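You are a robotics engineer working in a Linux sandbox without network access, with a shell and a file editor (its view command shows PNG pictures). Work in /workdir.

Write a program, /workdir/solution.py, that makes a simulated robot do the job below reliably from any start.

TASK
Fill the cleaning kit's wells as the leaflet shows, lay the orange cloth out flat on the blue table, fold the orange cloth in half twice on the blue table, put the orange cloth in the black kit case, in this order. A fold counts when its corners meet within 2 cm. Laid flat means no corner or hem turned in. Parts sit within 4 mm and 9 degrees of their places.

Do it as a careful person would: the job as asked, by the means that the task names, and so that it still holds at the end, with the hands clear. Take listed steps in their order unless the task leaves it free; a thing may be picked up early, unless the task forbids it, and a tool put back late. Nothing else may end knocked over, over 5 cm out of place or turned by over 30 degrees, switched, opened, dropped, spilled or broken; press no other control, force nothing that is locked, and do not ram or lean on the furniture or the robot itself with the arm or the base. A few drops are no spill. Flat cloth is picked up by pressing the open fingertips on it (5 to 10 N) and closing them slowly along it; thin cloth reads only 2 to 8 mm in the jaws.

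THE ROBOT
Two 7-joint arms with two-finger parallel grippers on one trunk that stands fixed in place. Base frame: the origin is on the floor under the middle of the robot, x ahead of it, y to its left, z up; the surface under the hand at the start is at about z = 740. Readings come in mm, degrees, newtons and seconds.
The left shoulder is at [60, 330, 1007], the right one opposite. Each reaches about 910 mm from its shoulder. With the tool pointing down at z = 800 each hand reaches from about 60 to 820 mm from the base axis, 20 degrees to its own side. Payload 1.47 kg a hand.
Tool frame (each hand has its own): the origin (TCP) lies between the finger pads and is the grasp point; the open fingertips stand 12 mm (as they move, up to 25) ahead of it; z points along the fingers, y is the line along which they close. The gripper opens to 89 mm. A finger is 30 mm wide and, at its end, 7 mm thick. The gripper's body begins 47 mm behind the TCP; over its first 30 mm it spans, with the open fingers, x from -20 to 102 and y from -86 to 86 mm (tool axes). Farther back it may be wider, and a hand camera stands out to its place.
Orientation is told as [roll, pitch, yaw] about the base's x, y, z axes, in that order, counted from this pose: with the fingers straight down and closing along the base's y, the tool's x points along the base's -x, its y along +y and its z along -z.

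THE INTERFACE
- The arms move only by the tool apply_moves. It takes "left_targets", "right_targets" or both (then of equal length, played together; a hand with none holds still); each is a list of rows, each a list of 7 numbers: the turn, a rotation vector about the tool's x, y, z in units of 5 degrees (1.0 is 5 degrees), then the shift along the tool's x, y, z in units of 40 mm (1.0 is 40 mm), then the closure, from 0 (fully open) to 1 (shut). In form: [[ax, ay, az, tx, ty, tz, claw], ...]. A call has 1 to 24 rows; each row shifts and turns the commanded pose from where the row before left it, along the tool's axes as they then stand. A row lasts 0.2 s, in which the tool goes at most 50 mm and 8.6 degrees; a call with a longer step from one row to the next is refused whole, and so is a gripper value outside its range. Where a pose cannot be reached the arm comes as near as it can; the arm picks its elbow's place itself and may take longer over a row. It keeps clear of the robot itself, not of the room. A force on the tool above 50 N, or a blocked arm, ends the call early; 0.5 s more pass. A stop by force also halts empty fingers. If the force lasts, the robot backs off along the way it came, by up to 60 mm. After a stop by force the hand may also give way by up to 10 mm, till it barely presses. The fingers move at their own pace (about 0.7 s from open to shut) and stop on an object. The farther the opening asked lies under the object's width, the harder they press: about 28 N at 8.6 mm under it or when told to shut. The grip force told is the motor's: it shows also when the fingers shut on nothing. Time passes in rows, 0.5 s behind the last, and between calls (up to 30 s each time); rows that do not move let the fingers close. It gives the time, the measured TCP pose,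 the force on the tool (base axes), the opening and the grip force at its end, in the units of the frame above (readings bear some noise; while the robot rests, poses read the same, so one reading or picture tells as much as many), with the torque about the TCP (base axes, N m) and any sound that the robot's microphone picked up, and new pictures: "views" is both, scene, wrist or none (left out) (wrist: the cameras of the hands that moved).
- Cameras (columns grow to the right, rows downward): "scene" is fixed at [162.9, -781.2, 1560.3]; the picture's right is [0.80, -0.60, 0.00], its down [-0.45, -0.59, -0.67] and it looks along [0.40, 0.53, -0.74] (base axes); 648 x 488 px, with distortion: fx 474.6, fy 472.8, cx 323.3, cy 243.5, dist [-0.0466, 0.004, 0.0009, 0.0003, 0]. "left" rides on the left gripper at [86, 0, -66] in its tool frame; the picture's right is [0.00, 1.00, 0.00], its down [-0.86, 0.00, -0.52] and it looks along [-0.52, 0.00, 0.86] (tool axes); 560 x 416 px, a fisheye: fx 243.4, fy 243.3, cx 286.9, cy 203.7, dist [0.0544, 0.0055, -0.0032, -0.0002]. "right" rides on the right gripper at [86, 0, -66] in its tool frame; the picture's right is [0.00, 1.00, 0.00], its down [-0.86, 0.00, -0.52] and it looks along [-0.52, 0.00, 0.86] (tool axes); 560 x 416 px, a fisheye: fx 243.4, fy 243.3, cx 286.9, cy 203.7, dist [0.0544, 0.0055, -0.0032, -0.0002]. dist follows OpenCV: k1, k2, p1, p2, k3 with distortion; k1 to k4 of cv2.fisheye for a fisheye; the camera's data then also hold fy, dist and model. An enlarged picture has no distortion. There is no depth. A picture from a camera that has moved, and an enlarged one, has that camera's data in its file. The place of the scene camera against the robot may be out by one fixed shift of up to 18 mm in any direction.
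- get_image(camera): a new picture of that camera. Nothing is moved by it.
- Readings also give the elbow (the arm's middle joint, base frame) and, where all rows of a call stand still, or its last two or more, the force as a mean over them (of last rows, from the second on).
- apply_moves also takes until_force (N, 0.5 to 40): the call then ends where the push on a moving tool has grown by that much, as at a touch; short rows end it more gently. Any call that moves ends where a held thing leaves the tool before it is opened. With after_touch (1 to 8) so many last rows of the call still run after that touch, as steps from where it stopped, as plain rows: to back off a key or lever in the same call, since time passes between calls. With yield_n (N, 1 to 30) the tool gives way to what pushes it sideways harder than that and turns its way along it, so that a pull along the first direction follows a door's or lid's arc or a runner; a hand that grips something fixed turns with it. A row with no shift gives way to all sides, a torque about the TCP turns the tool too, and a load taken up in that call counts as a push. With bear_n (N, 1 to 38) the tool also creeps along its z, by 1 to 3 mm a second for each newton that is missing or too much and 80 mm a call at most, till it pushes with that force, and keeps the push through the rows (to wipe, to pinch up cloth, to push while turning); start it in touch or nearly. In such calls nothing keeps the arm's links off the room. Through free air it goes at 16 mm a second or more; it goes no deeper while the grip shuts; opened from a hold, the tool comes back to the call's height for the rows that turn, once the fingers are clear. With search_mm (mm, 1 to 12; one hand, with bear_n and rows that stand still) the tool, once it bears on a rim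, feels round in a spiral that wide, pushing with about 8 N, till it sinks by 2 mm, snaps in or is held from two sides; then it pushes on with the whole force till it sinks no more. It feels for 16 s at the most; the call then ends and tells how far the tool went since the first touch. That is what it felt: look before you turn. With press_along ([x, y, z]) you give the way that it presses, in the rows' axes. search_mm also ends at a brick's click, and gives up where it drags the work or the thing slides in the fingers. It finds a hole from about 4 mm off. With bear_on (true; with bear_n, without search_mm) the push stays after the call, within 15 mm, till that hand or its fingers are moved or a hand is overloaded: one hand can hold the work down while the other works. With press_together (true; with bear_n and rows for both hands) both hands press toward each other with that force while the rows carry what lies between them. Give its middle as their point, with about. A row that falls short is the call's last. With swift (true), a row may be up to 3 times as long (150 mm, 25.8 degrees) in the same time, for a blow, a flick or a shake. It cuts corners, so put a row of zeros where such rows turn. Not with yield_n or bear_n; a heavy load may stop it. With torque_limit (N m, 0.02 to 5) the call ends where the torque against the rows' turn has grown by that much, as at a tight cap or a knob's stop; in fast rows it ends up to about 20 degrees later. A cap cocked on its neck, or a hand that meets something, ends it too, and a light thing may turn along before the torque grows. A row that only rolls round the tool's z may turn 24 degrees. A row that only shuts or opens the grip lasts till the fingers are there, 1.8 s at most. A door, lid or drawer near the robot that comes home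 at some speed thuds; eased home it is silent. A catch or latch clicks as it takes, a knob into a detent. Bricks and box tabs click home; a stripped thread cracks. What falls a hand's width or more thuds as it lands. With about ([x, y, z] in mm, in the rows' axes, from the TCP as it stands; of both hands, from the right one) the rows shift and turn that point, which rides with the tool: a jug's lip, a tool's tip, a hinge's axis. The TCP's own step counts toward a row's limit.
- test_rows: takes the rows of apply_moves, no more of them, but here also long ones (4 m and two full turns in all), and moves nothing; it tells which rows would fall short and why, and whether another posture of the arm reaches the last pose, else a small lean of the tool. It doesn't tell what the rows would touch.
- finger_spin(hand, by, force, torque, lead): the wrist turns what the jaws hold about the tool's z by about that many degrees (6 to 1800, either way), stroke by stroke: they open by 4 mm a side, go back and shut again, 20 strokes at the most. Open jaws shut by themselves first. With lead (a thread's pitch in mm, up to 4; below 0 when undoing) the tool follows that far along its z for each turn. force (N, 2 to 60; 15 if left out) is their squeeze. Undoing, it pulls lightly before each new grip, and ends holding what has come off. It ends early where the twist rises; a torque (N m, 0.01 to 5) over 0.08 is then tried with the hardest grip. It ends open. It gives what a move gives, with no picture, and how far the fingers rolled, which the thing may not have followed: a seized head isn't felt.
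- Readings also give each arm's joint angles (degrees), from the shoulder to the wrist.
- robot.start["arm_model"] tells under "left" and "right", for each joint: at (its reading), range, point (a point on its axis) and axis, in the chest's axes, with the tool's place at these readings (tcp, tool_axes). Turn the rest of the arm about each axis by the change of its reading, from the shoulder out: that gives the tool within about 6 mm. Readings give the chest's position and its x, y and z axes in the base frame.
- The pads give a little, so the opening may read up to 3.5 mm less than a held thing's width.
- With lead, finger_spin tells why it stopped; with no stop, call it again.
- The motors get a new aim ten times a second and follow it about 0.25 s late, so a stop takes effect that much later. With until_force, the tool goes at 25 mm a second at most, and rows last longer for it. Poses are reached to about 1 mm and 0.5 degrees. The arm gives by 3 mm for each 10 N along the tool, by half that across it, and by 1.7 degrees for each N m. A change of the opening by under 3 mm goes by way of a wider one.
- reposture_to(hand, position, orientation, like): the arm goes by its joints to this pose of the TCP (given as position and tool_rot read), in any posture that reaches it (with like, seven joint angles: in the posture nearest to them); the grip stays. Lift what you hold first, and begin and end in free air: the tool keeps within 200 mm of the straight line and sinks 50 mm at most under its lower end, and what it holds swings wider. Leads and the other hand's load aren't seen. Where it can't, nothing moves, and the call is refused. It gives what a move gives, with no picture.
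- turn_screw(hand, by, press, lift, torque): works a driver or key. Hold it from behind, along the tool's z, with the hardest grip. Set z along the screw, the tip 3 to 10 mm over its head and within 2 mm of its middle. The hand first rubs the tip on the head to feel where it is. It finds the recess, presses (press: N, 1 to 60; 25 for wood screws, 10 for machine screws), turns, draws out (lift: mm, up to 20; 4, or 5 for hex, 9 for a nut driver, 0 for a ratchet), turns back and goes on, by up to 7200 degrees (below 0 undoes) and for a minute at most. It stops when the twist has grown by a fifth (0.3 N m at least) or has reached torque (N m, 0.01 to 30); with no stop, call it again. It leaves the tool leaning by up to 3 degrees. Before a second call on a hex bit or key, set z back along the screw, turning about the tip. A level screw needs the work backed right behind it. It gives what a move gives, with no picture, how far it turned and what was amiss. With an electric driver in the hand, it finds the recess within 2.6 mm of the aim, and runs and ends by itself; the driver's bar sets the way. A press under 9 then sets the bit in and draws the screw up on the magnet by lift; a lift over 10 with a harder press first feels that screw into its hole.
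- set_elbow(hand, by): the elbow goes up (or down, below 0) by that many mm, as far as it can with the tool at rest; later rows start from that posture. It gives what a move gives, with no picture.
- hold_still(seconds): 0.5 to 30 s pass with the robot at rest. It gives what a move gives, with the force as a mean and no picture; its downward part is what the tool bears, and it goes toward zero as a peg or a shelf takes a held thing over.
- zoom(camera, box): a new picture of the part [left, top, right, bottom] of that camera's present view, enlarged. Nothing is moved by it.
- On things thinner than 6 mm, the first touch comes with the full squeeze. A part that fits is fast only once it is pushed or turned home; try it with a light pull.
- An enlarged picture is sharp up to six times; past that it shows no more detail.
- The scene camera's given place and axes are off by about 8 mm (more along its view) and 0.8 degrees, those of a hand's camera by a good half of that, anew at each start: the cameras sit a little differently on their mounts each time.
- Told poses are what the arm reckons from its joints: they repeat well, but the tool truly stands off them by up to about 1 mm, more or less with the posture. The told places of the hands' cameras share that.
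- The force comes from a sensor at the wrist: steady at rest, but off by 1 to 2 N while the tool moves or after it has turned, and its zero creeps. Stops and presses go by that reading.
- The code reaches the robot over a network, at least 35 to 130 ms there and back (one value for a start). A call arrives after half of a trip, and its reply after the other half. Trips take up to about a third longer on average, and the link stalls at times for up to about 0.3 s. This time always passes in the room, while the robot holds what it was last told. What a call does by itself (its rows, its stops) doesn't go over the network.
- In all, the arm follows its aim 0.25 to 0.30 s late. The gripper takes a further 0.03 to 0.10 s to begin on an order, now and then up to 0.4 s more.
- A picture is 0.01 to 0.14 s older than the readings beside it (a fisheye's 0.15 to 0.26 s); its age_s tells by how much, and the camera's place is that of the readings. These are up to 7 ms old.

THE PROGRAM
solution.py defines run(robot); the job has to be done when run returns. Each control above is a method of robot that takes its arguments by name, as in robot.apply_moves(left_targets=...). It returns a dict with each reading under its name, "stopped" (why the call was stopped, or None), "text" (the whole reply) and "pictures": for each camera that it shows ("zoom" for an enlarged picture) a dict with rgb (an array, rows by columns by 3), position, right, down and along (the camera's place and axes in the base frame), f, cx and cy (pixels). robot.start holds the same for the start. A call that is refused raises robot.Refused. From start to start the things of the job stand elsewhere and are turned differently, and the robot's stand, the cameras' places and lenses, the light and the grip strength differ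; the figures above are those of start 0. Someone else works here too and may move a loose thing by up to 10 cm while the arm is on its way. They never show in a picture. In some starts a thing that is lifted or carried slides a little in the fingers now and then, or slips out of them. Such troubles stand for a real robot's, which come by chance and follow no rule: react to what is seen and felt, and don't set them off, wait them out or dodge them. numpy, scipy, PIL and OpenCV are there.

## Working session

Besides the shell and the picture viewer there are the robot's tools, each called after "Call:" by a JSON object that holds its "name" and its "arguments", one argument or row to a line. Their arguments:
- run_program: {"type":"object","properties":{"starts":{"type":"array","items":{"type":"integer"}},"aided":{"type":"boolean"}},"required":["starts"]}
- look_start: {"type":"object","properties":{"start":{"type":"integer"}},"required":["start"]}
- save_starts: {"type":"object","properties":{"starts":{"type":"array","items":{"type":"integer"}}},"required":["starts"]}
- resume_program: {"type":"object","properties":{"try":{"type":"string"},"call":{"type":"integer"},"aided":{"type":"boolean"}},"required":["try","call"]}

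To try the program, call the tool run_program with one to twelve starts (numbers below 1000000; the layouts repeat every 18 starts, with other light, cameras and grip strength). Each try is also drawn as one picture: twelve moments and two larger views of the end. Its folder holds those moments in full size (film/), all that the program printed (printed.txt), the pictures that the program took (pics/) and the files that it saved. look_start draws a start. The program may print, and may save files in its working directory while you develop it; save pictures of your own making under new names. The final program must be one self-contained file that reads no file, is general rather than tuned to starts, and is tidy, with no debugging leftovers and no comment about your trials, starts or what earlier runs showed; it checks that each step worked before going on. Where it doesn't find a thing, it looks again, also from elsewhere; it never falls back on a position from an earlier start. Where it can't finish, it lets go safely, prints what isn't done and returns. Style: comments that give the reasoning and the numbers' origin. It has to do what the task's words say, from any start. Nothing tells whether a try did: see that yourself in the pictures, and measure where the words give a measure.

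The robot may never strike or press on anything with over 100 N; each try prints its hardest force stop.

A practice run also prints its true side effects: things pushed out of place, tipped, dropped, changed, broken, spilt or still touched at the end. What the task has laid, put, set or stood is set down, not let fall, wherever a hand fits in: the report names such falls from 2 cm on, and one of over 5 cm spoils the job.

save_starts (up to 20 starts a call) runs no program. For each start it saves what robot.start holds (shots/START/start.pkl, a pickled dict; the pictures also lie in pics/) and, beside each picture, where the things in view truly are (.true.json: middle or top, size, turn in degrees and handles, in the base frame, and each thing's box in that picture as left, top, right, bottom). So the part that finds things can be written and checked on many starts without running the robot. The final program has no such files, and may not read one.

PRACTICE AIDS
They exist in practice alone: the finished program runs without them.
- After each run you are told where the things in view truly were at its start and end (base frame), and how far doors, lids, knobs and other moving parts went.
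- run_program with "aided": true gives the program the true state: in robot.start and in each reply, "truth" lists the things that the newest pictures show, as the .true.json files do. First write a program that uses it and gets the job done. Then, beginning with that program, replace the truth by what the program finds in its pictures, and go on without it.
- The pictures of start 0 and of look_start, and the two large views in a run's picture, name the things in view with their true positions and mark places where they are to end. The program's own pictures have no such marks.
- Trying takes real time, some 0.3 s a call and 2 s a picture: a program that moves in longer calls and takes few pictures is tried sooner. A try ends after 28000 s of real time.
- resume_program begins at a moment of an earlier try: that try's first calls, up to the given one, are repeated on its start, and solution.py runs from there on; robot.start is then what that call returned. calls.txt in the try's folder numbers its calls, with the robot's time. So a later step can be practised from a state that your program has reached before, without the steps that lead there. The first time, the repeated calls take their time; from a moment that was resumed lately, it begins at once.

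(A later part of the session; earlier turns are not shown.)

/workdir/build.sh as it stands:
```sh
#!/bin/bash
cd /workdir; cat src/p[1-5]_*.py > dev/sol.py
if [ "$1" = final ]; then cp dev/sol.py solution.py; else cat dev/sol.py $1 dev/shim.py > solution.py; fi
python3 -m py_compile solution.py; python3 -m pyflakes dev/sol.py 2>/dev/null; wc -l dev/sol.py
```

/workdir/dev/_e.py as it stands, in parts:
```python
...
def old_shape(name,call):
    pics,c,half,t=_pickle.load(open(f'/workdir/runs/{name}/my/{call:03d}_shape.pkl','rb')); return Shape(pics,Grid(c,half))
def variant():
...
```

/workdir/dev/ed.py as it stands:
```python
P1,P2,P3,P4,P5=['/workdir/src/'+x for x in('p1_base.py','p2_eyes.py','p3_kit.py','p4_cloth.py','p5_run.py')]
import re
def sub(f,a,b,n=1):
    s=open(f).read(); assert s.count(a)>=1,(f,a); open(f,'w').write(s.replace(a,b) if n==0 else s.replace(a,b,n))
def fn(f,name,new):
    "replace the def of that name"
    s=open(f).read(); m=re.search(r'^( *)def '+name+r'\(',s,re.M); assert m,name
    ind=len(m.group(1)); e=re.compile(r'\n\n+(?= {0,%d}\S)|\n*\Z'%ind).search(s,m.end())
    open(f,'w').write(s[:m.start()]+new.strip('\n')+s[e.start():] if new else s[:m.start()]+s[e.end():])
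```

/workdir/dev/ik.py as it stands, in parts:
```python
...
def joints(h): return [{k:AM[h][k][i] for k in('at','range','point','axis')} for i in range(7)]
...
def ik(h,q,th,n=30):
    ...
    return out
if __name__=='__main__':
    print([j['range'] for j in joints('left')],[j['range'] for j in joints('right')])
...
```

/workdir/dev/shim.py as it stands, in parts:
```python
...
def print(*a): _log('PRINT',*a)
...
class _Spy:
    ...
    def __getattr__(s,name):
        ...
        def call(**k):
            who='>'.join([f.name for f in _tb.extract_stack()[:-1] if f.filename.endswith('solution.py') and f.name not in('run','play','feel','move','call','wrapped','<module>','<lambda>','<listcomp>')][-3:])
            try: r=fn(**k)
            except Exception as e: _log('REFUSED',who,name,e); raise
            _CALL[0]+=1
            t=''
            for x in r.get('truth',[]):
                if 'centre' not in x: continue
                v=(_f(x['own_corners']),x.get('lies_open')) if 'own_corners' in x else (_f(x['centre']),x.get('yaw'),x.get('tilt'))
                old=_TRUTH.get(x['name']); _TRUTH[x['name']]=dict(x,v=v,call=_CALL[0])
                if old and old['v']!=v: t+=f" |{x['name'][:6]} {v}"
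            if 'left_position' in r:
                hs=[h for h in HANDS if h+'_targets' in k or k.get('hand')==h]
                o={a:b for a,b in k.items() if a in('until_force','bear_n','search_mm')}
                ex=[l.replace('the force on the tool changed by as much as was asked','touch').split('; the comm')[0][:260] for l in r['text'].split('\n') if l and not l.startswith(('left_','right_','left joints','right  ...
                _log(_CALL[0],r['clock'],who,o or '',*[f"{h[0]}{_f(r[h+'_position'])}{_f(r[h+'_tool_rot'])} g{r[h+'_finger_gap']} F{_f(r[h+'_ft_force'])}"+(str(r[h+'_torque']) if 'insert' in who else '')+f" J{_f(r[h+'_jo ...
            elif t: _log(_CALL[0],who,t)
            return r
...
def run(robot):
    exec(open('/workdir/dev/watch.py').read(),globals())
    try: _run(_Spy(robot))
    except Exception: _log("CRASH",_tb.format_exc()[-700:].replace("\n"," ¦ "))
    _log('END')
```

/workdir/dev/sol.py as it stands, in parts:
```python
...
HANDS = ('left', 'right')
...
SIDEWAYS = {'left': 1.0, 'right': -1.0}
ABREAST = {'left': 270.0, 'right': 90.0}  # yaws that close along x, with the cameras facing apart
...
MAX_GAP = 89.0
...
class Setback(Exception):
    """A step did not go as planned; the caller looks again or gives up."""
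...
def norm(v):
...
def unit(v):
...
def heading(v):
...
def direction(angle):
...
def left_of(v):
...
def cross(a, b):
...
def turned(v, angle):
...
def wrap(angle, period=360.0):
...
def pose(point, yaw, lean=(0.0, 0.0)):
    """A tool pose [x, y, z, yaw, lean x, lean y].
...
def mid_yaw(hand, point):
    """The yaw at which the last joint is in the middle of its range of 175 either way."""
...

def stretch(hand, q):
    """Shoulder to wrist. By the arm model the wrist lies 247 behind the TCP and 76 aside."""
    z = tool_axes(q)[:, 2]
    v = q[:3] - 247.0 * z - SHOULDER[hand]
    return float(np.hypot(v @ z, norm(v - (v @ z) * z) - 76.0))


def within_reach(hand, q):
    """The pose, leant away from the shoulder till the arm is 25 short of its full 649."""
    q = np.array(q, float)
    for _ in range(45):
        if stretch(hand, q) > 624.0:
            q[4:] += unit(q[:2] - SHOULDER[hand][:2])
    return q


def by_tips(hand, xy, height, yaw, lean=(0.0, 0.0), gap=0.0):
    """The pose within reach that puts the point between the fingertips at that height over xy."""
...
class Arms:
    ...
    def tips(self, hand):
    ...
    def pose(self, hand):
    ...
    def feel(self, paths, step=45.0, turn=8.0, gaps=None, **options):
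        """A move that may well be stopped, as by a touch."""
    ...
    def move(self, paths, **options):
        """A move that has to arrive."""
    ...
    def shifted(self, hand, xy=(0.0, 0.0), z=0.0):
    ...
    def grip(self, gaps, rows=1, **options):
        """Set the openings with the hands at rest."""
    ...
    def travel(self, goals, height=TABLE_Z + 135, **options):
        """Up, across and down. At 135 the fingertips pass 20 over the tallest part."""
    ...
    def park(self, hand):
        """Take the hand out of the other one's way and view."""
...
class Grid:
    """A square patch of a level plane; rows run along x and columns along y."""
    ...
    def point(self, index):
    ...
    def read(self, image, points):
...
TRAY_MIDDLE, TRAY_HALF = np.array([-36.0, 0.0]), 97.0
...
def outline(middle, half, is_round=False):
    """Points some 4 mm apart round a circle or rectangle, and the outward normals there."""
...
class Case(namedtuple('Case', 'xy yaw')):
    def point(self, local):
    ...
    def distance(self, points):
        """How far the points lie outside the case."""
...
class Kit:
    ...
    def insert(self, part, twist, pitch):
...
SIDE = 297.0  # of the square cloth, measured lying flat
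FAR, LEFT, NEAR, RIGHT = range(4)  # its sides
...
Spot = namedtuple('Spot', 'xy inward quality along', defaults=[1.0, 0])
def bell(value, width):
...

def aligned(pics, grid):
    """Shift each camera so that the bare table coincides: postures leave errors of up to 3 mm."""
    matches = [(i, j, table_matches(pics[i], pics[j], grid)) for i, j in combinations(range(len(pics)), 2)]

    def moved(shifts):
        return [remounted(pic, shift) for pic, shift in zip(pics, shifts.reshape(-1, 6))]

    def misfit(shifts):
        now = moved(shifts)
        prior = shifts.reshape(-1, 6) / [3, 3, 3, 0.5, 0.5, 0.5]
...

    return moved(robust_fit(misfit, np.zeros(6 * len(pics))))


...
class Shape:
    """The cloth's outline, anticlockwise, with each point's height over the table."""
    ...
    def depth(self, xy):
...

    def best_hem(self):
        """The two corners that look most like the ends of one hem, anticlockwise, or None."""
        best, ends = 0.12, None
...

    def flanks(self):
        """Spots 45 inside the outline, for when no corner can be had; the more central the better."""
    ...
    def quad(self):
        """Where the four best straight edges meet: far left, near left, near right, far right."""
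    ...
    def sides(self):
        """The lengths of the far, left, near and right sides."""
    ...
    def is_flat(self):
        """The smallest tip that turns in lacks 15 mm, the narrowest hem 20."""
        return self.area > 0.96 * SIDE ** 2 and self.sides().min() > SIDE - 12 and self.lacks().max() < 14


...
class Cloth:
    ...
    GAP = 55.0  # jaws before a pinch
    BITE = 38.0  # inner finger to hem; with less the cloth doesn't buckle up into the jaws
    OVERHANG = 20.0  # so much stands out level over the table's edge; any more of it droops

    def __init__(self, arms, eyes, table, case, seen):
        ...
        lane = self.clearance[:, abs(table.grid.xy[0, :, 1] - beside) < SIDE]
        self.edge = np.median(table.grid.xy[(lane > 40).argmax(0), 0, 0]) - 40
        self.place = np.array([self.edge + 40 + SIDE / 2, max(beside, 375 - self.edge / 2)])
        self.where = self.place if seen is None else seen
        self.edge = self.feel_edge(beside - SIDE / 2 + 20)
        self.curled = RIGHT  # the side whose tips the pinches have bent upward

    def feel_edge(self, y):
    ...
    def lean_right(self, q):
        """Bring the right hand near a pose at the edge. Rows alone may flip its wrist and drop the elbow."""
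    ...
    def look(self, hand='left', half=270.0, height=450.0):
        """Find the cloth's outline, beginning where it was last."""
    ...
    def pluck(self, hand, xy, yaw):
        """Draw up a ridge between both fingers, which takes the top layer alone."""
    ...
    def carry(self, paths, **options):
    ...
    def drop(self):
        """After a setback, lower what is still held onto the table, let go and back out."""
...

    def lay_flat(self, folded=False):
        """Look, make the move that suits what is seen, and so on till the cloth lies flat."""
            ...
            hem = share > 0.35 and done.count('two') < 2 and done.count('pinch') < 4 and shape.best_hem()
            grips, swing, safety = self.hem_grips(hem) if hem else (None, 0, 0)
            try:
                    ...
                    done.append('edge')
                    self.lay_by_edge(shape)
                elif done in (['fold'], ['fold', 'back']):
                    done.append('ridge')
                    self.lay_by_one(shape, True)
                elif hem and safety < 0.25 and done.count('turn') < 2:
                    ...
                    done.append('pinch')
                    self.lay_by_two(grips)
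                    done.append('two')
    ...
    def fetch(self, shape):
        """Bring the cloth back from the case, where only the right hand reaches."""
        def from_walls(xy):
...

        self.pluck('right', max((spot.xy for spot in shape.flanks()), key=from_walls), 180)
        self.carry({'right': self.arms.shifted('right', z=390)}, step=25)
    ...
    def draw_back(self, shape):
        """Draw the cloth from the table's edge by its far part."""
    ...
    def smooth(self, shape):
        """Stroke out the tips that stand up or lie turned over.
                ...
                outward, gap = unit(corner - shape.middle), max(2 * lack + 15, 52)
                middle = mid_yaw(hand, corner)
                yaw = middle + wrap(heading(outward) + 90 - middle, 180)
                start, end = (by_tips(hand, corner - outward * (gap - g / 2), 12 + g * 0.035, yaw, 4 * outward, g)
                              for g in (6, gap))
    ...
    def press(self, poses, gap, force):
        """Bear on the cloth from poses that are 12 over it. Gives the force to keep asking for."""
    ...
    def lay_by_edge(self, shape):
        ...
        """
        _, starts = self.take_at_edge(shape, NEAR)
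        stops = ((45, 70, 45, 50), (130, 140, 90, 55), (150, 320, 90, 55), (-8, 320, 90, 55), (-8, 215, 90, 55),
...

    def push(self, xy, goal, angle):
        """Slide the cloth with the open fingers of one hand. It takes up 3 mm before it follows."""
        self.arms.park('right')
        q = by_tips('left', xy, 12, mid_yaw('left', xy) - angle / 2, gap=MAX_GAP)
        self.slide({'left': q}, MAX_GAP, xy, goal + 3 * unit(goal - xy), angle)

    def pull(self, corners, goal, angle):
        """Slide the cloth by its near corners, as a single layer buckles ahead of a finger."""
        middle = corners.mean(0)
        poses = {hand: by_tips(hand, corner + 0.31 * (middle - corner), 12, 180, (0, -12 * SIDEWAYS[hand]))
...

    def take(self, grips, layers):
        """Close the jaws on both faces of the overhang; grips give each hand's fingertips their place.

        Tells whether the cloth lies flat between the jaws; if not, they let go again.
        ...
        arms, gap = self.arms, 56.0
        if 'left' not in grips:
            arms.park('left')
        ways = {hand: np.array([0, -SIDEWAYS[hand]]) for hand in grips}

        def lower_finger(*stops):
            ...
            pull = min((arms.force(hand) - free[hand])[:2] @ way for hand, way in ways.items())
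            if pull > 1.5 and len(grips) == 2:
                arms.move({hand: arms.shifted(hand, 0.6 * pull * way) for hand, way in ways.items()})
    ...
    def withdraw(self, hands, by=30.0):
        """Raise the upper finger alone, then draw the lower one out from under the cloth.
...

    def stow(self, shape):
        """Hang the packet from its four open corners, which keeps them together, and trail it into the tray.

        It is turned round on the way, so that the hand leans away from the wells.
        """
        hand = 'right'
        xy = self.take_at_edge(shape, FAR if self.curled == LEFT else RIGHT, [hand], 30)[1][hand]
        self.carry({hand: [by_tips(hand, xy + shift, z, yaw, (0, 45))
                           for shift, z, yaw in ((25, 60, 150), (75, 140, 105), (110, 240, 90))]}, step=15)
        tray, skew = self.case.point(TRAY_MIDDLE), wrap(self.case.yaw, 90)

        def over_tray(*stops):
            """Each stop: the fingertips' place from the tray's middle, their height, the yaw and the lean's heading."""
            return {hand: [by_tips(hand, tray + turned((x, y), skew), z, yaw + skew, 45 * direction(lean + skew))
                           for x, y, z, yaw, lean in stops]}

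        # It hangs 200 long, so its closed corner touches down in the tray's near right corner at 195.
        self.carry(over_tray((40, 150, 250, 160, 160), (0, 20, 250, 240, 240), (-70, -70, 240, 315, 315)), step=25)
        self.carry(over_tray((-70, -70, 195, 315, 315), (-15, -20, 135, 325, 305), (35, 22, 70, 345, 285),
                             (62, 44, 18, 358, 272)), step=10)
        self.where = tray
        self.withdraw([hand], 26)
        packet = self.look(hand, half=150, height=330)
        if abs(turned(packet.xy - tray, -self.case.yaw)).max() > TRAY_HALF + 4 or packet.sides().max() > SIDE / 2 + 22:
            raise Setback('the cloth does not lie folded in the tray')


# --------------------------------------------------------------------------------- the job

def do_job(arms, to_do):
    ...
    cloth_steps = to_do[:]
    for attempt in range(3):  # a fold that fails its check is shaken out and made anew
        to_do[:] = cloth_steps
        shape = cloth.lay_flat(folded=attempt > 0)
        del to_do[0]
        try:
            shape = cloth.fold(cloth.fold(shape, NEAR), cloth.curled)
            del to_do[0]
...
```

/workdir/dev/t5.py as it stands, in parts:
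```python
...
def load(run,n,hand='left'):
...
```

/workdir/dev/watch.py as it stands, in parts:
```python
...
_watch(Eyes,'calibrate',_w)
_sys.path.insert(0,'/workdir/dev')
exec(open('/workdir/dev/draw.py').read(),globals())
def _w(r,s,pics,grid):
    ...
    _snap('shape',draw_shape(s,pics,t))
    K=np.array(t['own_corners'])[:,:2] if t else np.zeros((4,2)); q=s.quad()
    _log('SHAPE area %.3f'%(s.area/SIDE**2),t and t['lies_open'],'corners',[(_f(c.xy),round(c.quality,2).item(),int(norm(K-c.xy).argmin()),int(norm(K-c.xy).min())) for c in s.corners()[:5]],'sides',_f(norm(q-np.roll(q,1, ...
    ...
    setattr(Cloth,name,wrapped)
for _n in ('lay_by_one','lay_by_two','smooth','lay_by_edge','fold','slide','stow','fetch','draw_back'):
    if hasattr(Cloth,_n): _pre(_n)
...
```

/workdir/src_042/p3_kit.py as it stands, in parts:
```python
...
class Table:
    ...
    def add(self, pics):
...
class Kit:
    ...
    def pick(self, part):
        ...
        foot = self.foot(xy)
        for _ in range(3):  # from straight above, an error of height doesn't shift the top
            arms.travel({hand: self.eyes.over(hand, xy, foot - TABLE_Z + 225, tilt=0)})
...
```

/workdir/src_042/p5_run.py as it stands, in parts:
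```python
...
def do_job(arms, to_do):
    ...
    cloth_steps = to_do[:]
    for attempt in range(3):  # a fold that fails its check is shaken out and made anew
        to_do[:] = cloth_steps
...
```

```bash
cd /workdir && ls runs/039_start0 && python3 - <<'E'
import sys; sys.path.insert(0,'dev')
from ed import *
fn(P4,'best_hem','''
    def hems(self):
        """Stretches that look like a hem or a part of one: a score and both ends, anticlockwise."""
        corners, found = self.corners(), []
        for first, last in permutations(corners, 2):
            length = (last.along - first.along) % len(self.xy)
            points = np.roll(self.xy, -first.along, 0)[:length]
            low = np.mean(np.roll(self.height, -first.along)[:length] < 5)  # a folded edge stands higher
            # Blunt tips and pleats shorten the outline between them, but nothing lengthens it.
            fit = bell(min(length - SIDE + 15, 0), 60) * bell(max(length - SIDE, 0), 15)
            if norm(first.xy - last.xy) > 170 and abs(cross(points - first.xy, unit(last.xy - first.xy))).max() < 70:
                found.append((first.quality * last.quality * fit * min(0.3 + 1.5 * low, 1), first, last))
        for corner in corners:
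            for sense in (1, -1):
                end = self.hem_end(corner, sense)
                if end:
                    score = 0.6 * corner.quality ** 2 * norm(end.xy - corner.xy) / SIDE
                    found.append((score, *(corner, end)[::sense]))
        return found

    def hem_end(self, corner, sense):
        """Where the hem from this corner ends at a fold, if two hands have room on it till there."""
        points = np.take(self.xy, corner.along + sense * np.arange(int(SIDE)), 0, mode='wrap')
        ways = unit(points[14:] - points[:-14])
        bends = sense * cross(ways[:-14], ways[14:])
        sharp = np.flatnonzero(abs(bends[20:]) > 0.4) + 20
        if not len(sharp) or sharp[0] < 100 or bends[sharp[0]] < 0:
            return None
        end = sharp[0] + 14 + bends[sharp[0]:][:16].argmax()
        spot = Spot(points[end], turned(unit(points[end - 45] - points[end - 5]), -45 * sense))
        return spot if self.depth(spot.xy + 55 * spot.inward) > 15 else None
''')
fn(P4,'flanks','''
    def inner_spots(self):
        """Spots 52 inside the corners and, for when none can be had, inside the rest of the outline."""
        inward = left_of(unit(np.roll(self.xy, -15, 0) - np.roll(self.xy, 15, 0)))
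        rest = [Spot(self.xy[i], inward[i], norm(self.xy[i] - self.middle) / 5000) for i in range(0, len(inward), 25)]
        spots = [spot._replace(xy=spot.xy + 52 * spot.inward) for spot in self.corners() + rest]
        return [spot for spot in spots if self.depth(spot.xy) > 15] + [Spot(self.middle, inward[0], 0.001)]
''')
sub(P4,"and self.lacks().max() < 14","and self.lacks().max() < 11")
sub(P4,"The smallest tip that turns in lacks 15 mm","The smallest tip that turns in lacks 13 mm")
sub(P4,"    BITE = 38.0  # inner finger to hem; with less the cloth doesn't buckle up into the jaws\n","")
sub(P4,'''        self.edge = np.median(table.grid.xy[(lane > 40).argmax(0), 0, 0]) - 40
''','''        seen_edge = np.median(table.grid.xy[(lane > 40).argmax(0), 0, 0]) - 40
        self.edge = self.feel_edge(seen_edge, beside - SIDE / 2 + 20)
''')
sub(P4,'''        self.edge = self.feel_edge(beside - SIDE / 2 + 20)
        self.curled = RIGHT  # the side whose tips the pinches have bent upward
''','')
fn(P4,'feel_edge','''
    def feel_edge(self, x, y):
        """Touch the table's edge, seen at about x, with the side of a finger, which is 30 wide."""
        arms, hand = self.arms, 'right'
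        for away in (30, 60):
            start = by_tips(hand, (x - away, y), -18, 180, (0, 45))
            self.lean_right(start)
            arms.travel({hand: start + [0, 0, 45, 0, 0, 0]}, gaps={hand: 6})
            found = (not arms.feel({hand: start}, step=10, until_force=6)
                     and arms.feel({hand: arms.shifted(hand, (140, 0))}, step=1.25, until_force=3))
            edge = arms.tips(hand)[0] + 15
            arms.move({hand: [arms.shifted(hand, (-12, 0)), arms.shifted(hand, (-12, 0), 80)]}, step=15)
            if found:
                return edge
        raise Setback("the table's edge is not where it was seen")
''')
for n in ('pinch','release','grip_at','hem_grips','abreast','width','lay_by_two'): fn(P4,n,'')
fn(P4,'lay_flat','''
    def lay_flat(self):
        """Look, make the move that suits what is seen, and so on till the cloth lies flat."""
        done = ['']
        for _ in range(24):
            shape = self.look()
            lacks, share = shape.lacks(), shape.area / SIDE ** 2
            score, *ends = max(shape.hems(), key=lambda hem: hem[0] * bell(swing(hem[1:]), 280), default=[0])
            try:
                if self.case.distance(shape.middle) < 60:
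                    done.append('fetch')
                    self.fetch(shape)
                elif shape.xy[:, 0].min() < self.edge + 5 and done[-1] != 'back':
                    done.append('back')
                    self.draw_back(shape)
                elif share > 0.9 and done[-1] != 'smooth' and 8 < lacks.max() < 35:
                    done.append('smooth')
                    self.smooth(shape)
                elif shape.is_flat():
                    return shape
                elif score < 0.12 or share < 0.3 or done.count('hem') > 3 or done[-2:] == ['turn'] * 2:
                    done = ['one']
                    self.lay_by_one(shape)
                elif self.can_pull(ends):
                    done.append('hem')
                    self.lay_by_hem(ends, shape)
                else:
                    done.append('turn')
                    self.push(shape.middle, self.place + (40, -20), -swing(ends))
            except Setback as setback:
                print(f'laying the cloth flat: {setback}')
                self.drop()
        raise Setback('the cloth does not lie flat')
''')
sub(P4,'''        self.pluck('right', max((spot.xy for spot in shape.flanks()), key=from_walls), 180)''','''        self.arms.park('left')
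        self.pluck('right', max((spot.xy for spot in shape.inner_spots()), key=from_walls), 180)''')
sub(P4,'''Bring the cloth back from the case, where only the right hand reaches.''','''Bring the cloth back from the case.''')
sub(P4,'''def aligned(pics''','''def swing(ends):
    """The angle between a hem and the table's near edge."""
    return wrap(heading(ends[0].xy - ends[1].xy) - 90)


def aligned(pics''')
fn(P4,'lay_by_one','''
    def lay_by_one(self, shape):
        """Hang the cloth from near one corner and draw it over the table's edge.

        That lays the opposite corner open, with half of each of its hems at the least.
        """
        arms, hand = self.arms, 'left'

        def merit(spot):
            lean = by_tips(hand, spot.xy, 0, 180)[4:]  # a lean lifts one finger off the cloth
            return spot.quality * bell(norm(lean), 6) * self.has_room(spot.xy)

        spot = max(shape.inner_spots(), key=merit)
        if not merit(spot):
            raise Setback('no part of the cloth can be pinched')
        self.pluck(hand, spot.xy, closing_along(hand, spot.xy, spot.inward))
        path = [by_tips(hand, (self.edge + x, self.place[1] + 10), z, ABREAST[hand], (lean, 0))
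                for x, z, lean in ((170, 410, 0), (-12, 410, -15), (-12, 280, -15), (250, 110, 0), (400, 30, 0))]
        self.carry({hand: [arms.shifted(hand, z=150), path[0]]}, step=35)
        self.carry({hand: path[1:]}, step=25)
        arms.grip({hand: self.GAP}, rows=3)
        arms.move({hand: arms.shifted(hand, (-10, 0), 70)}, step=20)
        self.where = self.place + (50, 0)

    def has_room(self, xy):
        return self.table.grid.read(self.clearance, [xy])[0] > 25 and self.case.distance(xy) > 50
''')
sub(P1,'''def stretch(hand''','''def closing_along(hand, xy, way):
    """Of the two yaws that close the jaws along that way, the one that winds the wrist less."""
    middle = mid_yaw(hand, xy)
    return middle + wrap(heading(way) + 90 - middle, 180)


def stretch(hand''')
sub(P4,'''                middle = mid_yaw(hand, corner)
                yaw = middle + wrap(heading(outward) + 90 - middle, 180)
''','''                yaw = closing_along(hand, corner, outward)
''')
fn(P4,'lay_by_edge','''
    def lay_by_hem(self, ends, shape):
        """Hang the cloth from a hem and draw it over the table's edge, which wipes out pleats.

        A part of a hem will do, for the hem at right angles to it then comes to lie whole.
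        The cloth is turned over, so a tip that was tucked under can be stroked out afterward.
        """
        corners = self.pull(ends, self.place[1])
        if not self.take(corners, 1 if shape.area > 0.9 * SIDE ** 2 else 3):
            raise Setback('the hem is not in the fingers')
        starts = {hand: self.arms.tips(hand)[:2] for hand in HANDS}
        stops = ((45, 70, 45, 50), (130, 140, 90, 55), (150, 330, 90, 55), (-8, 330, 90, 55), (-8, 215, 90, 55),
                 (190, 90, 120, 55), (290, 40, 160, 50), (350, 14, 175, 45))
        self.carry({hand: [by_tips(hand, starts[hand] + (x, -2 * side), z, 180 + side * roll, (0, -side * lean))
                           for x, z, roll, lean in stops] for hand, side in SIDEWAYS.items()}, step=22)
        self.where = np.mean(list(starts.values()), 0) + (200, 0)
        self.withdraw(HANDS)
''')
fn(P4,'slide','''
    def slide(self, paths, gap):
        """Bear on the cloth under the paths' first poses and follow them; the cloth goes along."""
        arms = self.arms
        force = self.press({hand: path[0] for hand, path in paths.items()}, gap, 5)
        arms.feel({hand: path[1:] + arms.pose(hand) - path[0] for hand, path in paths.items()},
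                  step=12, turn=4, bear_n=force)
        arms.move({hand: arms.shifted(hand, z=60) for hand in paths}, step=20)
''')
fn(P4,'push','''
    def push(self, xy, goal, angle):
        """Slide the cloth with the open fingers of one hand. It takes up 3 mm before it follows."""
        self.arms.park('right')
        q = by_tips('left', xy, 12, mid_yaw('left', xy) - angle / 2, gap=MAX_GAP)
        shift = goal - xy + 3 * unit(goal - xy)
        self.slide({'left': np.array([q, q + [*shift, 0, angle, 0, 0]])}, MAX_GAP)
        self.where = goal
''')
fn(P4,'pull','''
    def pulling(self, ends, y):
        """Paths that draw a hem's ends over the table's edge with its middle at y, and where they end.

        Each hand bears on the diagonal of its corner and turns that corner square to the edge.
        """
        middle, width, angle = (ends[0].xy + ends[1].xy) / 2, norm(ends[0].xy - ends[1].xy), swing(ends)
        goal, paths = np.array([self.edge - self.OVERHANG, y]), {}
        inset, lean = np.interp(width, [120, 220], [48, 62]), np.interp(width, [120, 220], [28, 12])
        for hand, spot in zip(HANDS, ends):
            side, path = SIDEWAYS[hand], []
            twist = wrap(heading(spot.inward) + 45 * side - angle)
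            for rest in (1, 2 / 3, 1 / 3, 0):
                outward = side * direction(90 + rest * angle)
                corner, turn = goal + rest * (middle - goal) + outward * width / 2, rest * (angle + twist)
                path.append(by_tips(hand, corner + inset * direction(turn - 45 * side), 12, 180 + turn, -lean * outward))
            paths[hand] = np.array(path)
        return paths, goal + np.outer([1, -1], [0, width / 2])

    def can_pull(self, ends):
        """Beyond 55 degrees one arm is in the other's way, and nearer than 250 in its own."""
        paths, _ = self.pulling(ends, self.place[1])
        return abs(swing(ends)) < 55 and all(250 < stretch(hand, path[0]) < 615 and self.has_room(path[0, :2])
                                             for hand, path in paths.items())

    def pull(self, ends, y):
        """Slide the cloth by the ends of a hem, as a single layer buckles ahead of a finger."""
        paths, corners = self.pulling(ends, y)
        self.slide(paths, 6)
        self.where = corners.mean(0) + (SIDE / 2, 0)
        return corners
''')
fn(P4,'take_at_edge','''
    def take_at_edge(self, shape, side):
        """Slide the cloth till that side juts out over the near edge, and take both its ends.

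        Gives the corners as they then lie, and the fingertips' places.
        """
        corners, layers = np.roll(shape.quad(), NEAR - side, 0), round(SIDE ** 2 / shape.area)
        lengths = norm(corners[[1, 2]] - corners[[0, 3]])
        for slack in (4, 5, 6, 7, 8, 8):
            near_left = np.array([self.edge - self.OVERHANG, self.place[1] + SIDE / 2])
            if abs(corners[1, 1] - near_left[1]) < 30:
                near_left[1] = corners[1, 1]
            if max(norm(corners[1] - near_left), abs(corners[2, 0] - near_left[0])) > slack:
                angle = wrap(heading(corners[1] - corners[2]) - 90)
                if layers == 1:
                    ends = [Spot(corners[1], direction(angle - 45)), Spot(corners[2], direction(angle + 45))]
                    self.pull(ends, near_left[1] - norm(corners[1] - corners[2]) / 2)
                else:
                    self.push(corners.mean(0), near_left + turned(corners.mean(0) - corners[1], -angle), -angle)
            elif self.take(corners[1:3], layers):
                return corners, {hand: self.arms.tips(hand)[:2] for hand in HANDS}
            now = self.look(half=220, height=380)
            if now.area < 0.9 * shape.area:
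                break
            # What droops is foreshortened, so the near corners are measured off from the far ones.
            corners = now.quad()
            ways = corners[[1, 2]] - corners[[0, 3]]
            corners[1:3] = corners[[0, 3]] + unit(ways) * np.maximum(lengths, norm(ways))[:, None]
        raise Setback("the cloth could not be taken at the table's edge")
''')
sub(P4,'''    def take(self, grips, layers):
        """Close the jaws on both faces of the overhang; grips give each hand's fingertips their place.
''','''    def take(self, corners, layers):
        """Close the jaws on both faces of the overhang, reaching 26 in from its two corners.
''')
sub(P4,'''        if 'left' not in grips:
            arms.park('left')
        ways = {hand: np.array([0, -SIDEWAYS[hand]]) for hand in grips}
''','''        ways = {hand: np.array([0, -side]) for hand, side in SIDEWAYS.items()}
        grips = {hand: (self.edge - 17, corner[1]) + 26 * ways[hand] for hand, corner in zip(HANDS, corners)}
''')
sub(P4,"            if pull > 1.5 and len(grips) == 2:","            if pull > 1.5:")
fn(P4,'stow','''
    def stow(self, shape):
        """Hang the packet from its last fold and draw it over the near rim into the tray.

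        No finger touches the four open corners, and the rim wipes their layers together.
        """
        arms, starts = self.arms, self.take_at_edge(shape, NEAR)[1]
        start, half = np.mean(list(starts.values()), 0), norm(starts['left'] - starts['right']) / 2 - 1
        tray, skew = self.case.point(TRAY_MIDDLE), wrap(self.case.yaw, 90)
        middle = tray - 8 * direction(self.case.yaw)  # gives the hand more room beside the bottle

        def abreast(origin, angle, *stops):
            """Each stop: the fingertips' way ahead, outward and up, then the hands' roll, lean together and lean back."""
            return {hand: [by_tips(hand, origin + turned((x, side * (half + out)), angle), z,
                                   180 + angle + side * roll, turned((-back, -side * lean), angle))
                           for x, out, z, roll, lean, back in stops] for hand, side in SIDEWAYS.items()}

        self.carry(abreast(start, 0, (30, 0, 60, 45, 50, 0), (100, 0, 125, 90, 50, 0), (150, 0, 205, 90, 48, 18)), step=18)
        self.carry(abreast(middle, skew, (-30, 0, 205, 90, 48, 18), (-122, 0, 205, 90, 48, 22)), step=25)
        self.carry(abreast(middle, skew, (-122, 0, 158, 90, 48, 22), (-60, 0, 130, 110, 45, 18), (-5, 0, 85, 140, 38, 10),
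                           (30, 0, 55, 165, 30, 4), (74, 0, 35, 175, 26, 0)), step=10)
        self.where = tray
        # The fingers swing out from under the packet's sides, while the hands stay clear of the parts.
        arms.feel(abreast(middle, skew, (74, -8, 40, 175, 26, 0)), step=2.5, gaps=dict.fromkeys(HANDS, 28))
        arms.move(abreast(middle, skew, (74, 18, 44, 175, 16, 0), (74, 34, 140, 175, 16, 0)), step=8)
        packet = self.look('right', half=150, height=330)
        if abs(turned(packet.xy - tray, -self.case.yaw)).max() > TRAY_HALF + 4 or packet.sides().max() > SIDE / 2 + 22:
            raise Setback('the cloth does not lie folded in the tray')
''')
sub(P5,"cloth.lay_flat(folded=attempt > 0)","cloth.lay_flat()")
sub(P5,"for attempt in","for _ in")
sub(P5,"cloth.curled","RIGHT")
sub('dev/watch.py',"'lay_by_two'","'lay_by_hem'")
E
./build.sh; cat > dev/t8.py <<'E'
import sys,pickle,glob; sys.path.insert(0,'/workdir/dev')
from sol import *
from multiprocessing import Pool
def one(f):
    pics,c,half,t=pickle.load(open(f,'rb')); s=Shape(pics,Grid(c,half)); K=np.array(t['own_corners'])[:,:2]
    hs=sorted(s.hems(),key=lambda h:-h[0]*bell(swing(h[1:]),280))[:3]
    nm=lambda p:(str(norm(K-p.xy).argmin()) if norm(K-p.xy).min()<22 else 'x')
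    return f[5:].replace('_start','/').replace('/my','').replace('_shape.pkl','')+' %.2f '%(s.area/SIDE**2)+' | '.join('%s%s %.2f w%d s%d'%(nm(a),nm(b),sc,norm(a.xy-b.xy),swing((a,b))) for sc,a,b in hs if sc>.04)
if __name__=='__main__':
    for l in Pool(4).map(one,sys.argv[1:]): print(l)
E
nproc; f=""; for s in 1 2 3 4 7 8 9 13 15 17; do f="$f $(ls runs/042_start$s/my/*_shape.pkl | sed -n 1,2p)"; done; python3 dev/t8.py $f runs/042_start5/my/*_shape.pkl
```

```text
calls.txt
film
film.png
log.txt
my
pics
printed.txt
solution.py
1486 dev/sol.py
2
042/1/100 0.25 
042/1/122 0.62 10 0.84 w294 s-44 | 03 0.19 w172 s18 | 3x 0.15 w189 s115
042/2/117 0.23 x3 0.05 w209 s139
042/2/140 0.60 03 0.79 w287 s0 | 03 0.52 w271 s-1 | 3x 0.23 w173 s115
042/3/097 0.26 23 0.09 w215 s178 | 30 0.06 w172 s-51
042/3/119 0.61 03 0.60 w285 s2 | 03 0.41 w274 s2 | 03 0.28 w277 s3
042/4/100 0.27 x3 0.27 w139 s-151
042/4/123 0.80 10 0.88 w284 s-75 | 03 0.78 w297 s15 | 03 0.54 w280 s15
042/7/109 0.26 
042/7/131 0.67 03 0.30 w277 s9 | 3x 0.21 w199 s117 | 03 0.19 w285 s9
042/8/099 0.29 23 0.13 w227 s150 | 30 0.05 w176 s-77
042/8/121 0.54 03 0.48 w266 s5 | 3x 0.21 w190 s114
042/9/097 0.25 x3 0.36 w218 s154 | xx 0.05 w197 s2
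042/9/119 0.72 03 0.79 w292 s12 | 10 0.82 w243 s-73 | x1 0.29 w146 s-161
042/13/097 0.26 
042/13/119 0.66 10 0.96 w292 s-52 | 03 0.49 w207 s25 | x1 0.29 w145 s-154
042/15/098 0.20 
042/15/115 0.64 10 0.89 w257 s-53 | 03 0.56 w228 s14 | 3x 0.24 w180 s115
042/17/096 0.32 
042/17/118 0.70 10 0.82 w252 s-74 | 03 0.73 w295 s14 | 10 0.47 w252 s-74
042/5/099 0.21 
042/5/113 0.21 
042/5/130 0.34 1x 0.36 w214 s-105 | x1 0.23 w126 s170
042/5/147 0.41 
042/5/165 0.27 x1 0.13 w126 s-179 | 1x 0.06 w192 s-90 | x3 0.06 w205 s-145
042/5/183 0.48 x3 0.29 w153 s-165 | x3 0.09 w156 s-164 | 1x 0.05 w281 s133
042/5/201 0.25 
042/5/223 0.47 3x 0.17 w168 s-73 | x3 0.14 w138 s-164 | 3x 0.07 w169 s-73
042/5/241 0.39 3x 0.35 w202 s-12
042/5/263 0.74 30 0.49 w280 s114 | 30 0.36 w290 s114 | 01 0.29 w242 s-160
042/5/275 0.68 30 0.45 w264 s19 | 01 0.30 w251 s105 | x3 0.13 w278 s-88
042/5/300 0.19 
042/5/317 0.37 
042/5/335 0.26 
042/5/353 0.42 x1 0.15 w286 s6 | 1x 0.08 w126 s133 | xx 0.07 w248 s1
042/5/374 0.83 23 0.42 w290 s-167 | 12 0.25 w271 s102 | 23 0.26 w280 s-167
```

```bash
cd /workdir && python3 - <<'E'
import sys; sys.path.insert(0,'dev')
from ed import *
fn(P4,'swing','''
class Hem(namedtuple('Hem', 'left right length score', defaults=[1.0])):
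    """Its two ends are spots, named as they lie once the hem faces the robot."""

    def swing(self):
        """Its angle to the table's near edge."""
        return wrap(heading(self.left.xy - self.right.xy) - 90)
''')
sub(P4,"Stretches that look like a hem or a part of one: a score and both ends, anticlockwise.","The stretches of the outline that look like a hem or a part of one.")
sub(P4,"found.append((first.quality * last.quality * fit * min(0.3 + 1.5 * low, 1), first, last))","found.append(Hem(first, last, length, first.quality * last.quality * fit * min(0.3 + 1.5 * low, 1)))")
sub(P4,'''                    score = 0.6 * corner.quality ** 2 * norm(end.xy - corner.xy) / SIDE
                    found.append((score, *(corner, end)[::sense]))''','''                    length = norm(end.xy - corner.xy)
                    found.append(Hem(*(corner, end)[::sense], length, 0.6 * corner.quality ** 2 * length / SIDE))''')
sub(P4,"score, *ends = max(shape.hems(), key=lambda hem: hem[0] * bell(swing(hem[1:]), 280), default=[0])","hem = max(shape.hems(), key=lambda h: h.score * bell(h.swing(), 280), default=None)")
sub(P4,"elif score < 0.12 or","elif not hem or hem.score < 0.12 or")
sub(P4,"self.can_pull(ends)","self.can_pull(hem)")
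sub(P4,"self.lay_by_hem(ends, shape)","self.lay_by_hem(hem, shape)")
sub(P4,"-swing(ends))","-hem.swing())")
sub(P4,"def lay_by_hem(self, ends,","def lay_by_hem(self, hem,")
sub(P4,"self.pull(ends, self.place[1])","self.pull(hem, self.place[1])")
sub(P4,"def pulling(self, ends, y)","def pulling(self, hem, y)")
sub(P4,'''        middle, width, angle = (ends[0].xy + ends[1].xy) / 2, norm(ends[0].xy - ends[1].xy), swing(ends)
''','''        middle, width, angle = (hem.left.xy + hem.right.xy) / 2, norm(hem.left.xy - hem.right.xy), hem.swing()
        straight = max(width, min(hem.length, SIDE) - 6)
''')
sub(P4,"for hand, spot in zip(HANDS, ends):\n            side, path","for hand, spot in zip(HANDS, hem):\n            side, path")
sub(P4,'''                corner, turn = goal + rest * (middle - goal) + outward * width / 2, rest * (angle + twist)
''','''                corner = goal + rest * (middle - goal) + outward * (straight + rest * (width - straight)) / 2
                turn = rest * (angle + twist)
''')
sub(P4,"[0, width / 2])","[0, straight / 2])")
sub(P4,"def can_pull(self, ends)","def can_pull(self, hem)")
sub(P4,"self.pulling(ends, ","self.pulling(hem, ",0)
sub(P4,"abs(swing(ends)) < 55","abs(hem.swing()) < 55")
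sub(P4,"def pull(self, ends, y)","def pull(self, hem, y)")
sub(P4,'''                    ends = [Spot(corners[1], direction(angle - 45)), Spot(corners[2], direction(angle + 45))]
                    self.pull(ends, near_left[1] - norm(corners[1] - corners[2]) / 2)''','''                    hem = Hem(Spot(corners[1], direction(angle - 45)), Spot(corners[2], direction(angle + 45)), 0)
                    self.pull(hem, near_left[1] - norm(corners[1] - corners[2]) / 2)''')
sub(P4,"def lay_flat(self):","def lay_flat(self, folded):")
sub(P4,"        done = ['']\n","        done = ['hem'] * 4 if folded else ['']  # a doubled hem looks like a single one\n")
sub(P5,"cloth.lay_flat()","cloth.lay_flat(folded=attempt > 0)")
sub(P5,"for _ in range(3)","for attempt in range(3)")
E
./build.sh; cat > dev/t9.py <<'E'
from ik import *
def tr(h,qs,th0=None):
    sign=-1 if h=='left' else 1; m=mid_yaw(h,qs[0])
    th,_=ik(h,qs[0],th0 or [sign*(m-180),-10,0,120,0,70,sign*(m-qs[0][3])],200); q0=qs[0]; out=[]
    for q in qs:
        worst=0
        for s in np.linspace(0,1,9)[1:]: th,e=ik(h,q0+(q-q0)*s,th); worst=max(worst,e)
        q0=q; out.append('%d:%d(%d,%d,%d)%s'%(stretch(h,q),th[3],th[4],th[5],th[6],'!%d'%worst if worst>1 else ''))
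    return h[0]+' '+' '.join(out)
for edge,y in((230,260),(380,185)):
    print(edge,tr('left',[by_tips('left',(edge+x,y+10),z,270,(l,0)) for x,z,l in ((170, 410, 0), (-12, 410, -15), (-12, 280, -15), (250, 110, 0), (400, 30, 0))]))
for edge,y,tray in((230,260,(390,-104)),(230,260,(390,-204)),(230,260,(409,-245)),(280,235,(440,-254)),(380,185,(540,-204))):
    def ab(h,o,*st): s=SIDEWAYS[h]; return [by_tips(h,np.add(o,(x,s*(48+out))),z,180+s*r,(-b,-s*l)) for x,out,z,r,l,b in st]
    for h in HANDS:
        qs=ab(h,(edge-17,y+74),(0,0,2,0,45,0),(30, 0, 60, 45, 50, 0), (100, 0, 125, 90, 50, 0), (150, 0, 205, 90, 48, 18))+ab(h,tray,(-30, 0, 205, 90, 48, 18), (-122, 0, 205, 90, 48, 22),(-122, 0, 158, 90, 48, 22), (-60, 0, 130, 110, 45, 18), (-5, 0, 85, 140, 38, 10),(74, 0, 35, 175, 26, 0))
        print(edge,tray,tr(h,qs,[45,-15,5,150,90,25,-35] if h=='right' else None))
E
cd dev; python3 t9.py; python3 -c "
from ik import *
print([j['range'] for j in joints('left')],[j['range'] for j in joints('right')])"; cd ..; J='s/x/x/' dev/T 042/9 200 212 250 | cut -c1-220
```

```text
1491 dev/sol.py
230 l 494:103(0,97,100) 453:114(4,119,103) 335:141(4,101,102) 366:134(0,46,98) 498:102(0,45,95)
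380 l 598:68(0,100,105) 535:91(5,112,110) 440:117(5,90,108) 522:95(0,56,103) 619:57(1,55,100)
230 (390, -104) l 229:160(32,59,-82) 260:155(27,71,-27) 307:145(30,79,30) 420:120(28,101,47) 356:131(63,59,82) 291:144(67,58,84) 281:145(72,54,76) 324:137(68,50,94) 354:131(64,39,125) 410:121(51,27,170)
230 (390, -104) r 412:106(136,9,-60) 401:107(137,6,-25) 423:94(133,-15,3) 499:35(134,-64,-28) 325:114(156,-64,-45) 255:132(161,-59,-42) 239:135(155,-55,-44) 279:124(156,-54,-33) 295:117(159,-46,-12) 332:107(162,-38,19)
230 (390, -204) l 229:160(32,59,-82) 260:155(27,71,-27) 307:145(30,79,30) 420:120(28,101,47) 408:119(66,50,88) 352:131(72,48,89) 344:132(77,45,81) 383:124(71,43,101) 415:118(64,34,134) 473:104(63,37,175)
230 (390, -204) r 412:106(136,9,-60) 401:107(137,6,-25) 423:94(133,-15,3) 499:35(134,-64,-28) 352:112(156,-75,-54) 290:130(161,-72,-52) 273:132(155,-69,-54) 304:121(155,-66,-42) 310:116(156,-56,-20) 330:108(158,-44,10)
230 (409, -245) l 229:160(32,59,-82) 260:155(27,71,-27) 307:145(30,79,30) 420:120(28,101,47) 448:110(64,49,92) 394:122(70,46,91) 387:123(75,44,84) 425:115(69,42,105) 457:108(61,35,139) 515:91(86,60,175)
230 (409, -245) r 412:106(136,9,-60) 401:107(137,6,-25) 423:94(133,-15,3) 499:35(134,-64,-28) 385:104(155,-81,-58) 325:123(160,-79,-56) 310:125(154,-76,-58) 338:114(154,-72,-46) 341:109(154,-62,-24) 355:101(155,-50,7)
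280 (440, -254) l 237:157(46,62,-81) 268:152(37,70,-25) 322:141(37,77,33) 444:113(37,104,46) 477:103(71,59,90) 421:116(72,53,91) 415:117(78,52,84) 453:108(75,53,104) 485:100(71,48,136) 543:84(85,61,175)!61
280 (440, -254) r 405:109(127,11,-57) 398:110(122,8,-15) 428:111(76,6,69) 515:94(48,43,103) 415:121(34,94,57) 354:134(30,97,55) 340:138(30,90,51) 370:131(33,82,72) 373:131(35,66,101) 387:127(36,45,139)
380 (540, -204) l 280:147(61,64,-74) 311:141(56,73,-21) 374:128(55,81,34) 507:95(51,109,53) 531:87(72,75,88) 467:105(71,69,87) 460:107(75,68,81) 503:95(75,69,102) 534:86(73,63,133) 590:67(89,72,175)!2
380 (540, -204) r 412:112(106,19,-45) 412:113(99,23,3) 457:106(78,29,69) 562:79(57,62,97) 486:102(44,95,63) 418:119(38,94,62) 406:122(40,89,57) 444:113(43,85,76) 455:111(46,72,105) 479:104(48,56,141)
[[-175.0, 175.0], [-116.0, 118.0], [-175.0, 175.0], [-3.0, 181.0], [-175.0, 175.0], [-95.0, 178.0], [-175.0, 175.0]] [[-175.0, 175.0], [-116.0, 118.0], [-175.0, 175.0], [-3.0, 181.0], [-175.0, 175.0], [-95.0, 178.0], [-175.0, 175.0]]
200 take l[213,396,759][45,0,180] g2.3 J[-26,4,-27,161,32,59,-81,1296] r[212,273,760][-45,0,-180] g2.7 F[-1,2,2] J[69,38,9,105,138,9,-62,1206] ([506,261,742,505,259,741,215,268,765,217,268,767],0.52)
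201 take l[212,395,759][45,0,180] g2.3 J[-26,4,-27,162,32,59,-81,1296] r[212,274,760][-45,0,-180] g2.7 F[-1,2,3] J[69,38,9,105,138,9,-62,1206] ([506,261,742,504,259,741,215,268,764,217,268,766],0.52)
202 carry l[427,391,846][-36,-50,-46] g2.3 F[0,-6,0] J[-15,20,-22,125,49,87,51,1264] r[424,273,846][36,-49,46] g2.3 F[0,5,0] J[16,51,52,98,78,4,79,1165] ([506,261,742,504,259,741,423,266,849,421,262,845],0.28)
203 carry l[499,388,772][-45,-4,-4] g2.7 F[0,-5,0] J[-4,32,-24,117,55,73,112,1230] r[494,272,771][45,-3,3] g2.3 F[0,4,0] J[40,54,15,82,60,21,168,1136] ([506,260,742,504,259,741,495,268,776,486,265,776],0.27)
204 withdraw l[499,379,784][-45,-4,-3] g39.7 J[-2,29,-24,118,55,72,113,1239] r[495,283,782][45,-3,3] g39.7 J[42,54,13,80,58,22,172,1136] ([506,260,742,504,258,741,490,269,780,490,269,776],0.27)
205 withdraw l[498,419,864][-45,-4,-3] g39.7 J[-5,22,-28,114,47,81,119,1260] r[494,243,862][45,-3,3] g39.3 J[39,40,12,91,57,26,174,1199] ([506,259,742,504,258,741,499,256,747,501,258,746],0.27)
206 travel r[398,-379,1021][0,0,90] g39.7 J[16,-29,-20,133,-10,74,91,1287] 
SHAPE area 0.251 0.27 [150,147,149,149] lack [3,1,2,3] K [506,259,742,504,258,741,499,256,747,501,258,746]
```

```bash
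cd /workdir && python3 - <<'E'
import sys; sys.path.insert(0,'dev')
from ed import *
fn(P4,'stow','''
    def stow(self, shape):
        """Hang the packet from its last fold and draw it over the near rim into the tray.

        No finger touches the four open corners, and the rim wipes their layers together.
        """
        arms, starts = self.arms, self.take_at_edge(shape, NEAR)[1]
        start, half = np.mean(list(starts.values()), 0), norm(starts['left'] - starts['right']) / 2 - 1
        tray, skew = self.case.point(TRAY_MIDDLE), wrap(self.case.yaw, 90)
        middle = tray - 8 * direction(self.case.yaw)  # gives the hand more room beside the bottle

        def abreast(origin, angle, *stops):
            """Each stop: the fingertips' way ahead, outward and up, the hands' roll, their lean toward
            the robot, and how much steeper than 48 a hand stands if the parts are on its side."""
            paths = {}
            for hand, side in SIDEWAYS.items():
                cramped = side * direction(self.case.yaw)[1] > 0.7
                paths[hand] = [by_tips(hand, origin + turned((x, side * (half + out)), angle), z,
                                       180 + angle + side * (roll + 0.7 * cramped * steep),
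                                       turned((-back, -side * (48 - cramped * steep)), angle))
                               for x, out, z, roll, back, steep in stops]
            return paths

        self.carry(abreast(start, 0, (30, 0, 60, 45, 0, 0), (100, 0, 125, 90, 0, 0), (145, 0, 165, 90, 10, 0)), step=18)
        self.carry(abreast(middle + (0, 200), skew, (-30, 0, 205, 90, 18, 0)), step=25)
        self.carry(abreast(middle, skew, (-122, 0, 205, 90, 22, 0)), step=25)
        self.carry(abreast(middle, skew, (-122, 0, 158, 90, 22, 0), (-60, 0, 130, 105, 20, 3), (-5, 0, 85, 130, 15, 10),
                           (30, 0, 55, 145, 12, 18), (74, 0, 35, 150, 12, 22)), step=10)
        self.where = tray
        # The fingers swing out from under the packet's sides, while the hands stay clear of the parts.
        arms.feel(abreast(middle, skew, (74, -8, 41, 150, 12, 22)), step=2.5, gaps=dict.fromkeys(HANDS, 28))
        arms.move(abreast(middle, skew, (80, 18, 46, 150, 12, 32), (84, 34, 140, 150, 12, 32)), step=8)
        packet = self.look('right', half=150, height=330)
        if abs(turned(packet.xy - tray, -self.case.yaw)).max() > TRAY_HALF + 4 or packet.sides().max() > SIDE / 2 + 22:
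            raise Setback('the cloth does not lie folded in the tray')
''')
s=open('dev/t9.py').read()
s=s[:s.index('    def ab(')]+'''    def ab(h,o,*st): s=SIDEWAYS[h]; return [by_tips(h,np.add(o,(x,s*(48+out))),z,180+s*(r+.7*k*(s<0)),(-b,-s*(48-k*(s<0)))) for x,out,z,r,b,k in st]
    for h in HANDS:
        qs=ab(h,(edge-17,y+74),(0,0,2,0,0,0),(30, 0, 60, 45, 0, 0), (100, 0, 125, 90, 0, 0), (145, 0, 165, 90, 10, 0))+ab(h,np.add(tray,(0,200)),(-30, 0, 205, 90, 18,0))+ab(h,tray, (-122, 0, 205, 90, 22,0),(-122, 0, 158, 90, 22, 0), (-60, 0, 130, 105, 20, 3), (-5, 0, 85, 130, 15, 10),(74, 0, 35, 150, 12, 22),(84, 34, 140, 150, 12, 32))
        print(edge,tray,tr(h,qs,[45,-15,5,150,90,25,-35] if h=='right' else None))
'''
open('dev/t9.py','w').write(s)
E
./build.sh; cd dev; python3 t9.py | tail -10
```

```text
1498 dev/sol.py
230 (390, -104) l 241:158(35,63,-86) 253:156(25,69,-24) 303:146(29,77,32) 377:130(30,89,41) 324:139(45,78,70) 291:144(67,58,84) 281:145(72,54,76) 324:137(71,54,86) 354:130(74,50,102) 419:116(74,50,118) 414:118(63,58,129)
230 (390, -104) r 409:108(141,15,-63) 404:106(132,3,-20) 427:92(131,-19,4) 472:64(133,-45,-16) 353:103(146,-51,-25) 255:133(153,-61,-33) 239:136(148,-58,-35) 287:123(148,-59,-26) 318:113(150,-54,-5) 387:92(150,-57,19) 423:84(153,-74,28)
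230 (390, -204) l 241:158(35,63,-86) 253:156(25,69,-24) 303:146(29,77,32) 377:130(30,89,41) 326:138(55,68,76) 352:131(72,48,89) 344:132(77,45,81) 381:124(74,46,92) 409:118(76,42,110) 467:104(75,44,126) 454:109(66,51,137)
230 (390, -204) r 409:108(141,15,-63) 404:106(132,3,-20) 427:92(131,-19,4) 472:64(133,-45,-16) 325:112(148,-56,-32) 290:131(154,-76,-42) 273:133(148,-73,-44) 312:121(147,-72,-34) 332:112(146,-65,-13) 387:94(145,-64,12) 421:87(149,-78,20)
230 (409, -245) l 241:158(35,63,-86) 253:156(25,69,-24) 303:146(29,77,32) 377:130(30,89,41) 353:132(58,65,78) 394:122(70,46,91) 387:123(75,44,84) 423:115(72,45,96) 449:109(74,42,114) 506:94(73,44,132) 492:99(65,51,141)
230 (409, -245) r 409:108(141,15,-63) 404:106(132,3,-20) 427:92(131,-19,4) 472:64(133,-45,-16) 339:109(149,-62,-36) 325:124(154,-82,-46) 310:126(148,-80,-49) 346:114(146,-78,-39) 363:105(145,-71,-17) 412:87(143,-70,7) 444:79(145,-83,16)
280 (440, -254) l 247:155(49,68,-86) 262:153(34,66,-20) 319:142(35,74,36) 400:123(39,92,41) 384:125(59,67,78) 421:116(72,53,91) 415:117(78,52,84) 452:108(79,56,96) 479:101(82,55,115) 536:85(84,58,133) 523:90(76,63,140)
280 (440, -254) r 402:111(133,16,-63) 401:109(117,4,-11) 432:111(72,8,76) 485:102(55,30,95) 369:129(51,77,71) 354:134(29,97,55) 340:138(30,90,51) 377:130(32,84,70) 395:126(33,71,101) 444:115(29,60,137) 475:108(16,72,156)
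380 (540, -204) l 287:145(61,68,-76) 307:142(54,70,-19) 372:128(53,78,36) 461:108(52,96,46) 469:105(61,84,73) 467:105(70,68,87) 460:107(74,66,82) 504:95(76,70,95) 534:86(80,68,116) 596:64(82,69,138) 589:67(77,77,143)
380 (540, -204) r 408:113(112,23,-51) 415:113(95,21,8) 460:105(75,29,73) 527:90(62,49,88) 468:106(54,78,76) 418:119(39,94,62) 406:122(40,89,57) 452:111(43,87,74) 477:105(45,79,104) 536:88(44,74,139) 564:80(33,84,154)
```

```bash
cd /workdir && python3 - <<'E'
import sys; sys.path.insert(0,'dev')
from ed import *
sub('dev/shim.py',"            try: r=fn(**k)\n","            if _CALL[0]>int(open('/workdir/dev/limit').read()): raise RuntimeError('LIMIT')\n            try: r=fn(**k)\n")
sub('dev/S',"else l.strip()[-300:]","else 'LIMIT' if 'Error: LIMIT' in l else l.strip()[-300:]")
E
echo 420 > dev/limit; ./build.sh
```

```text
1498 dev/sol.py
```

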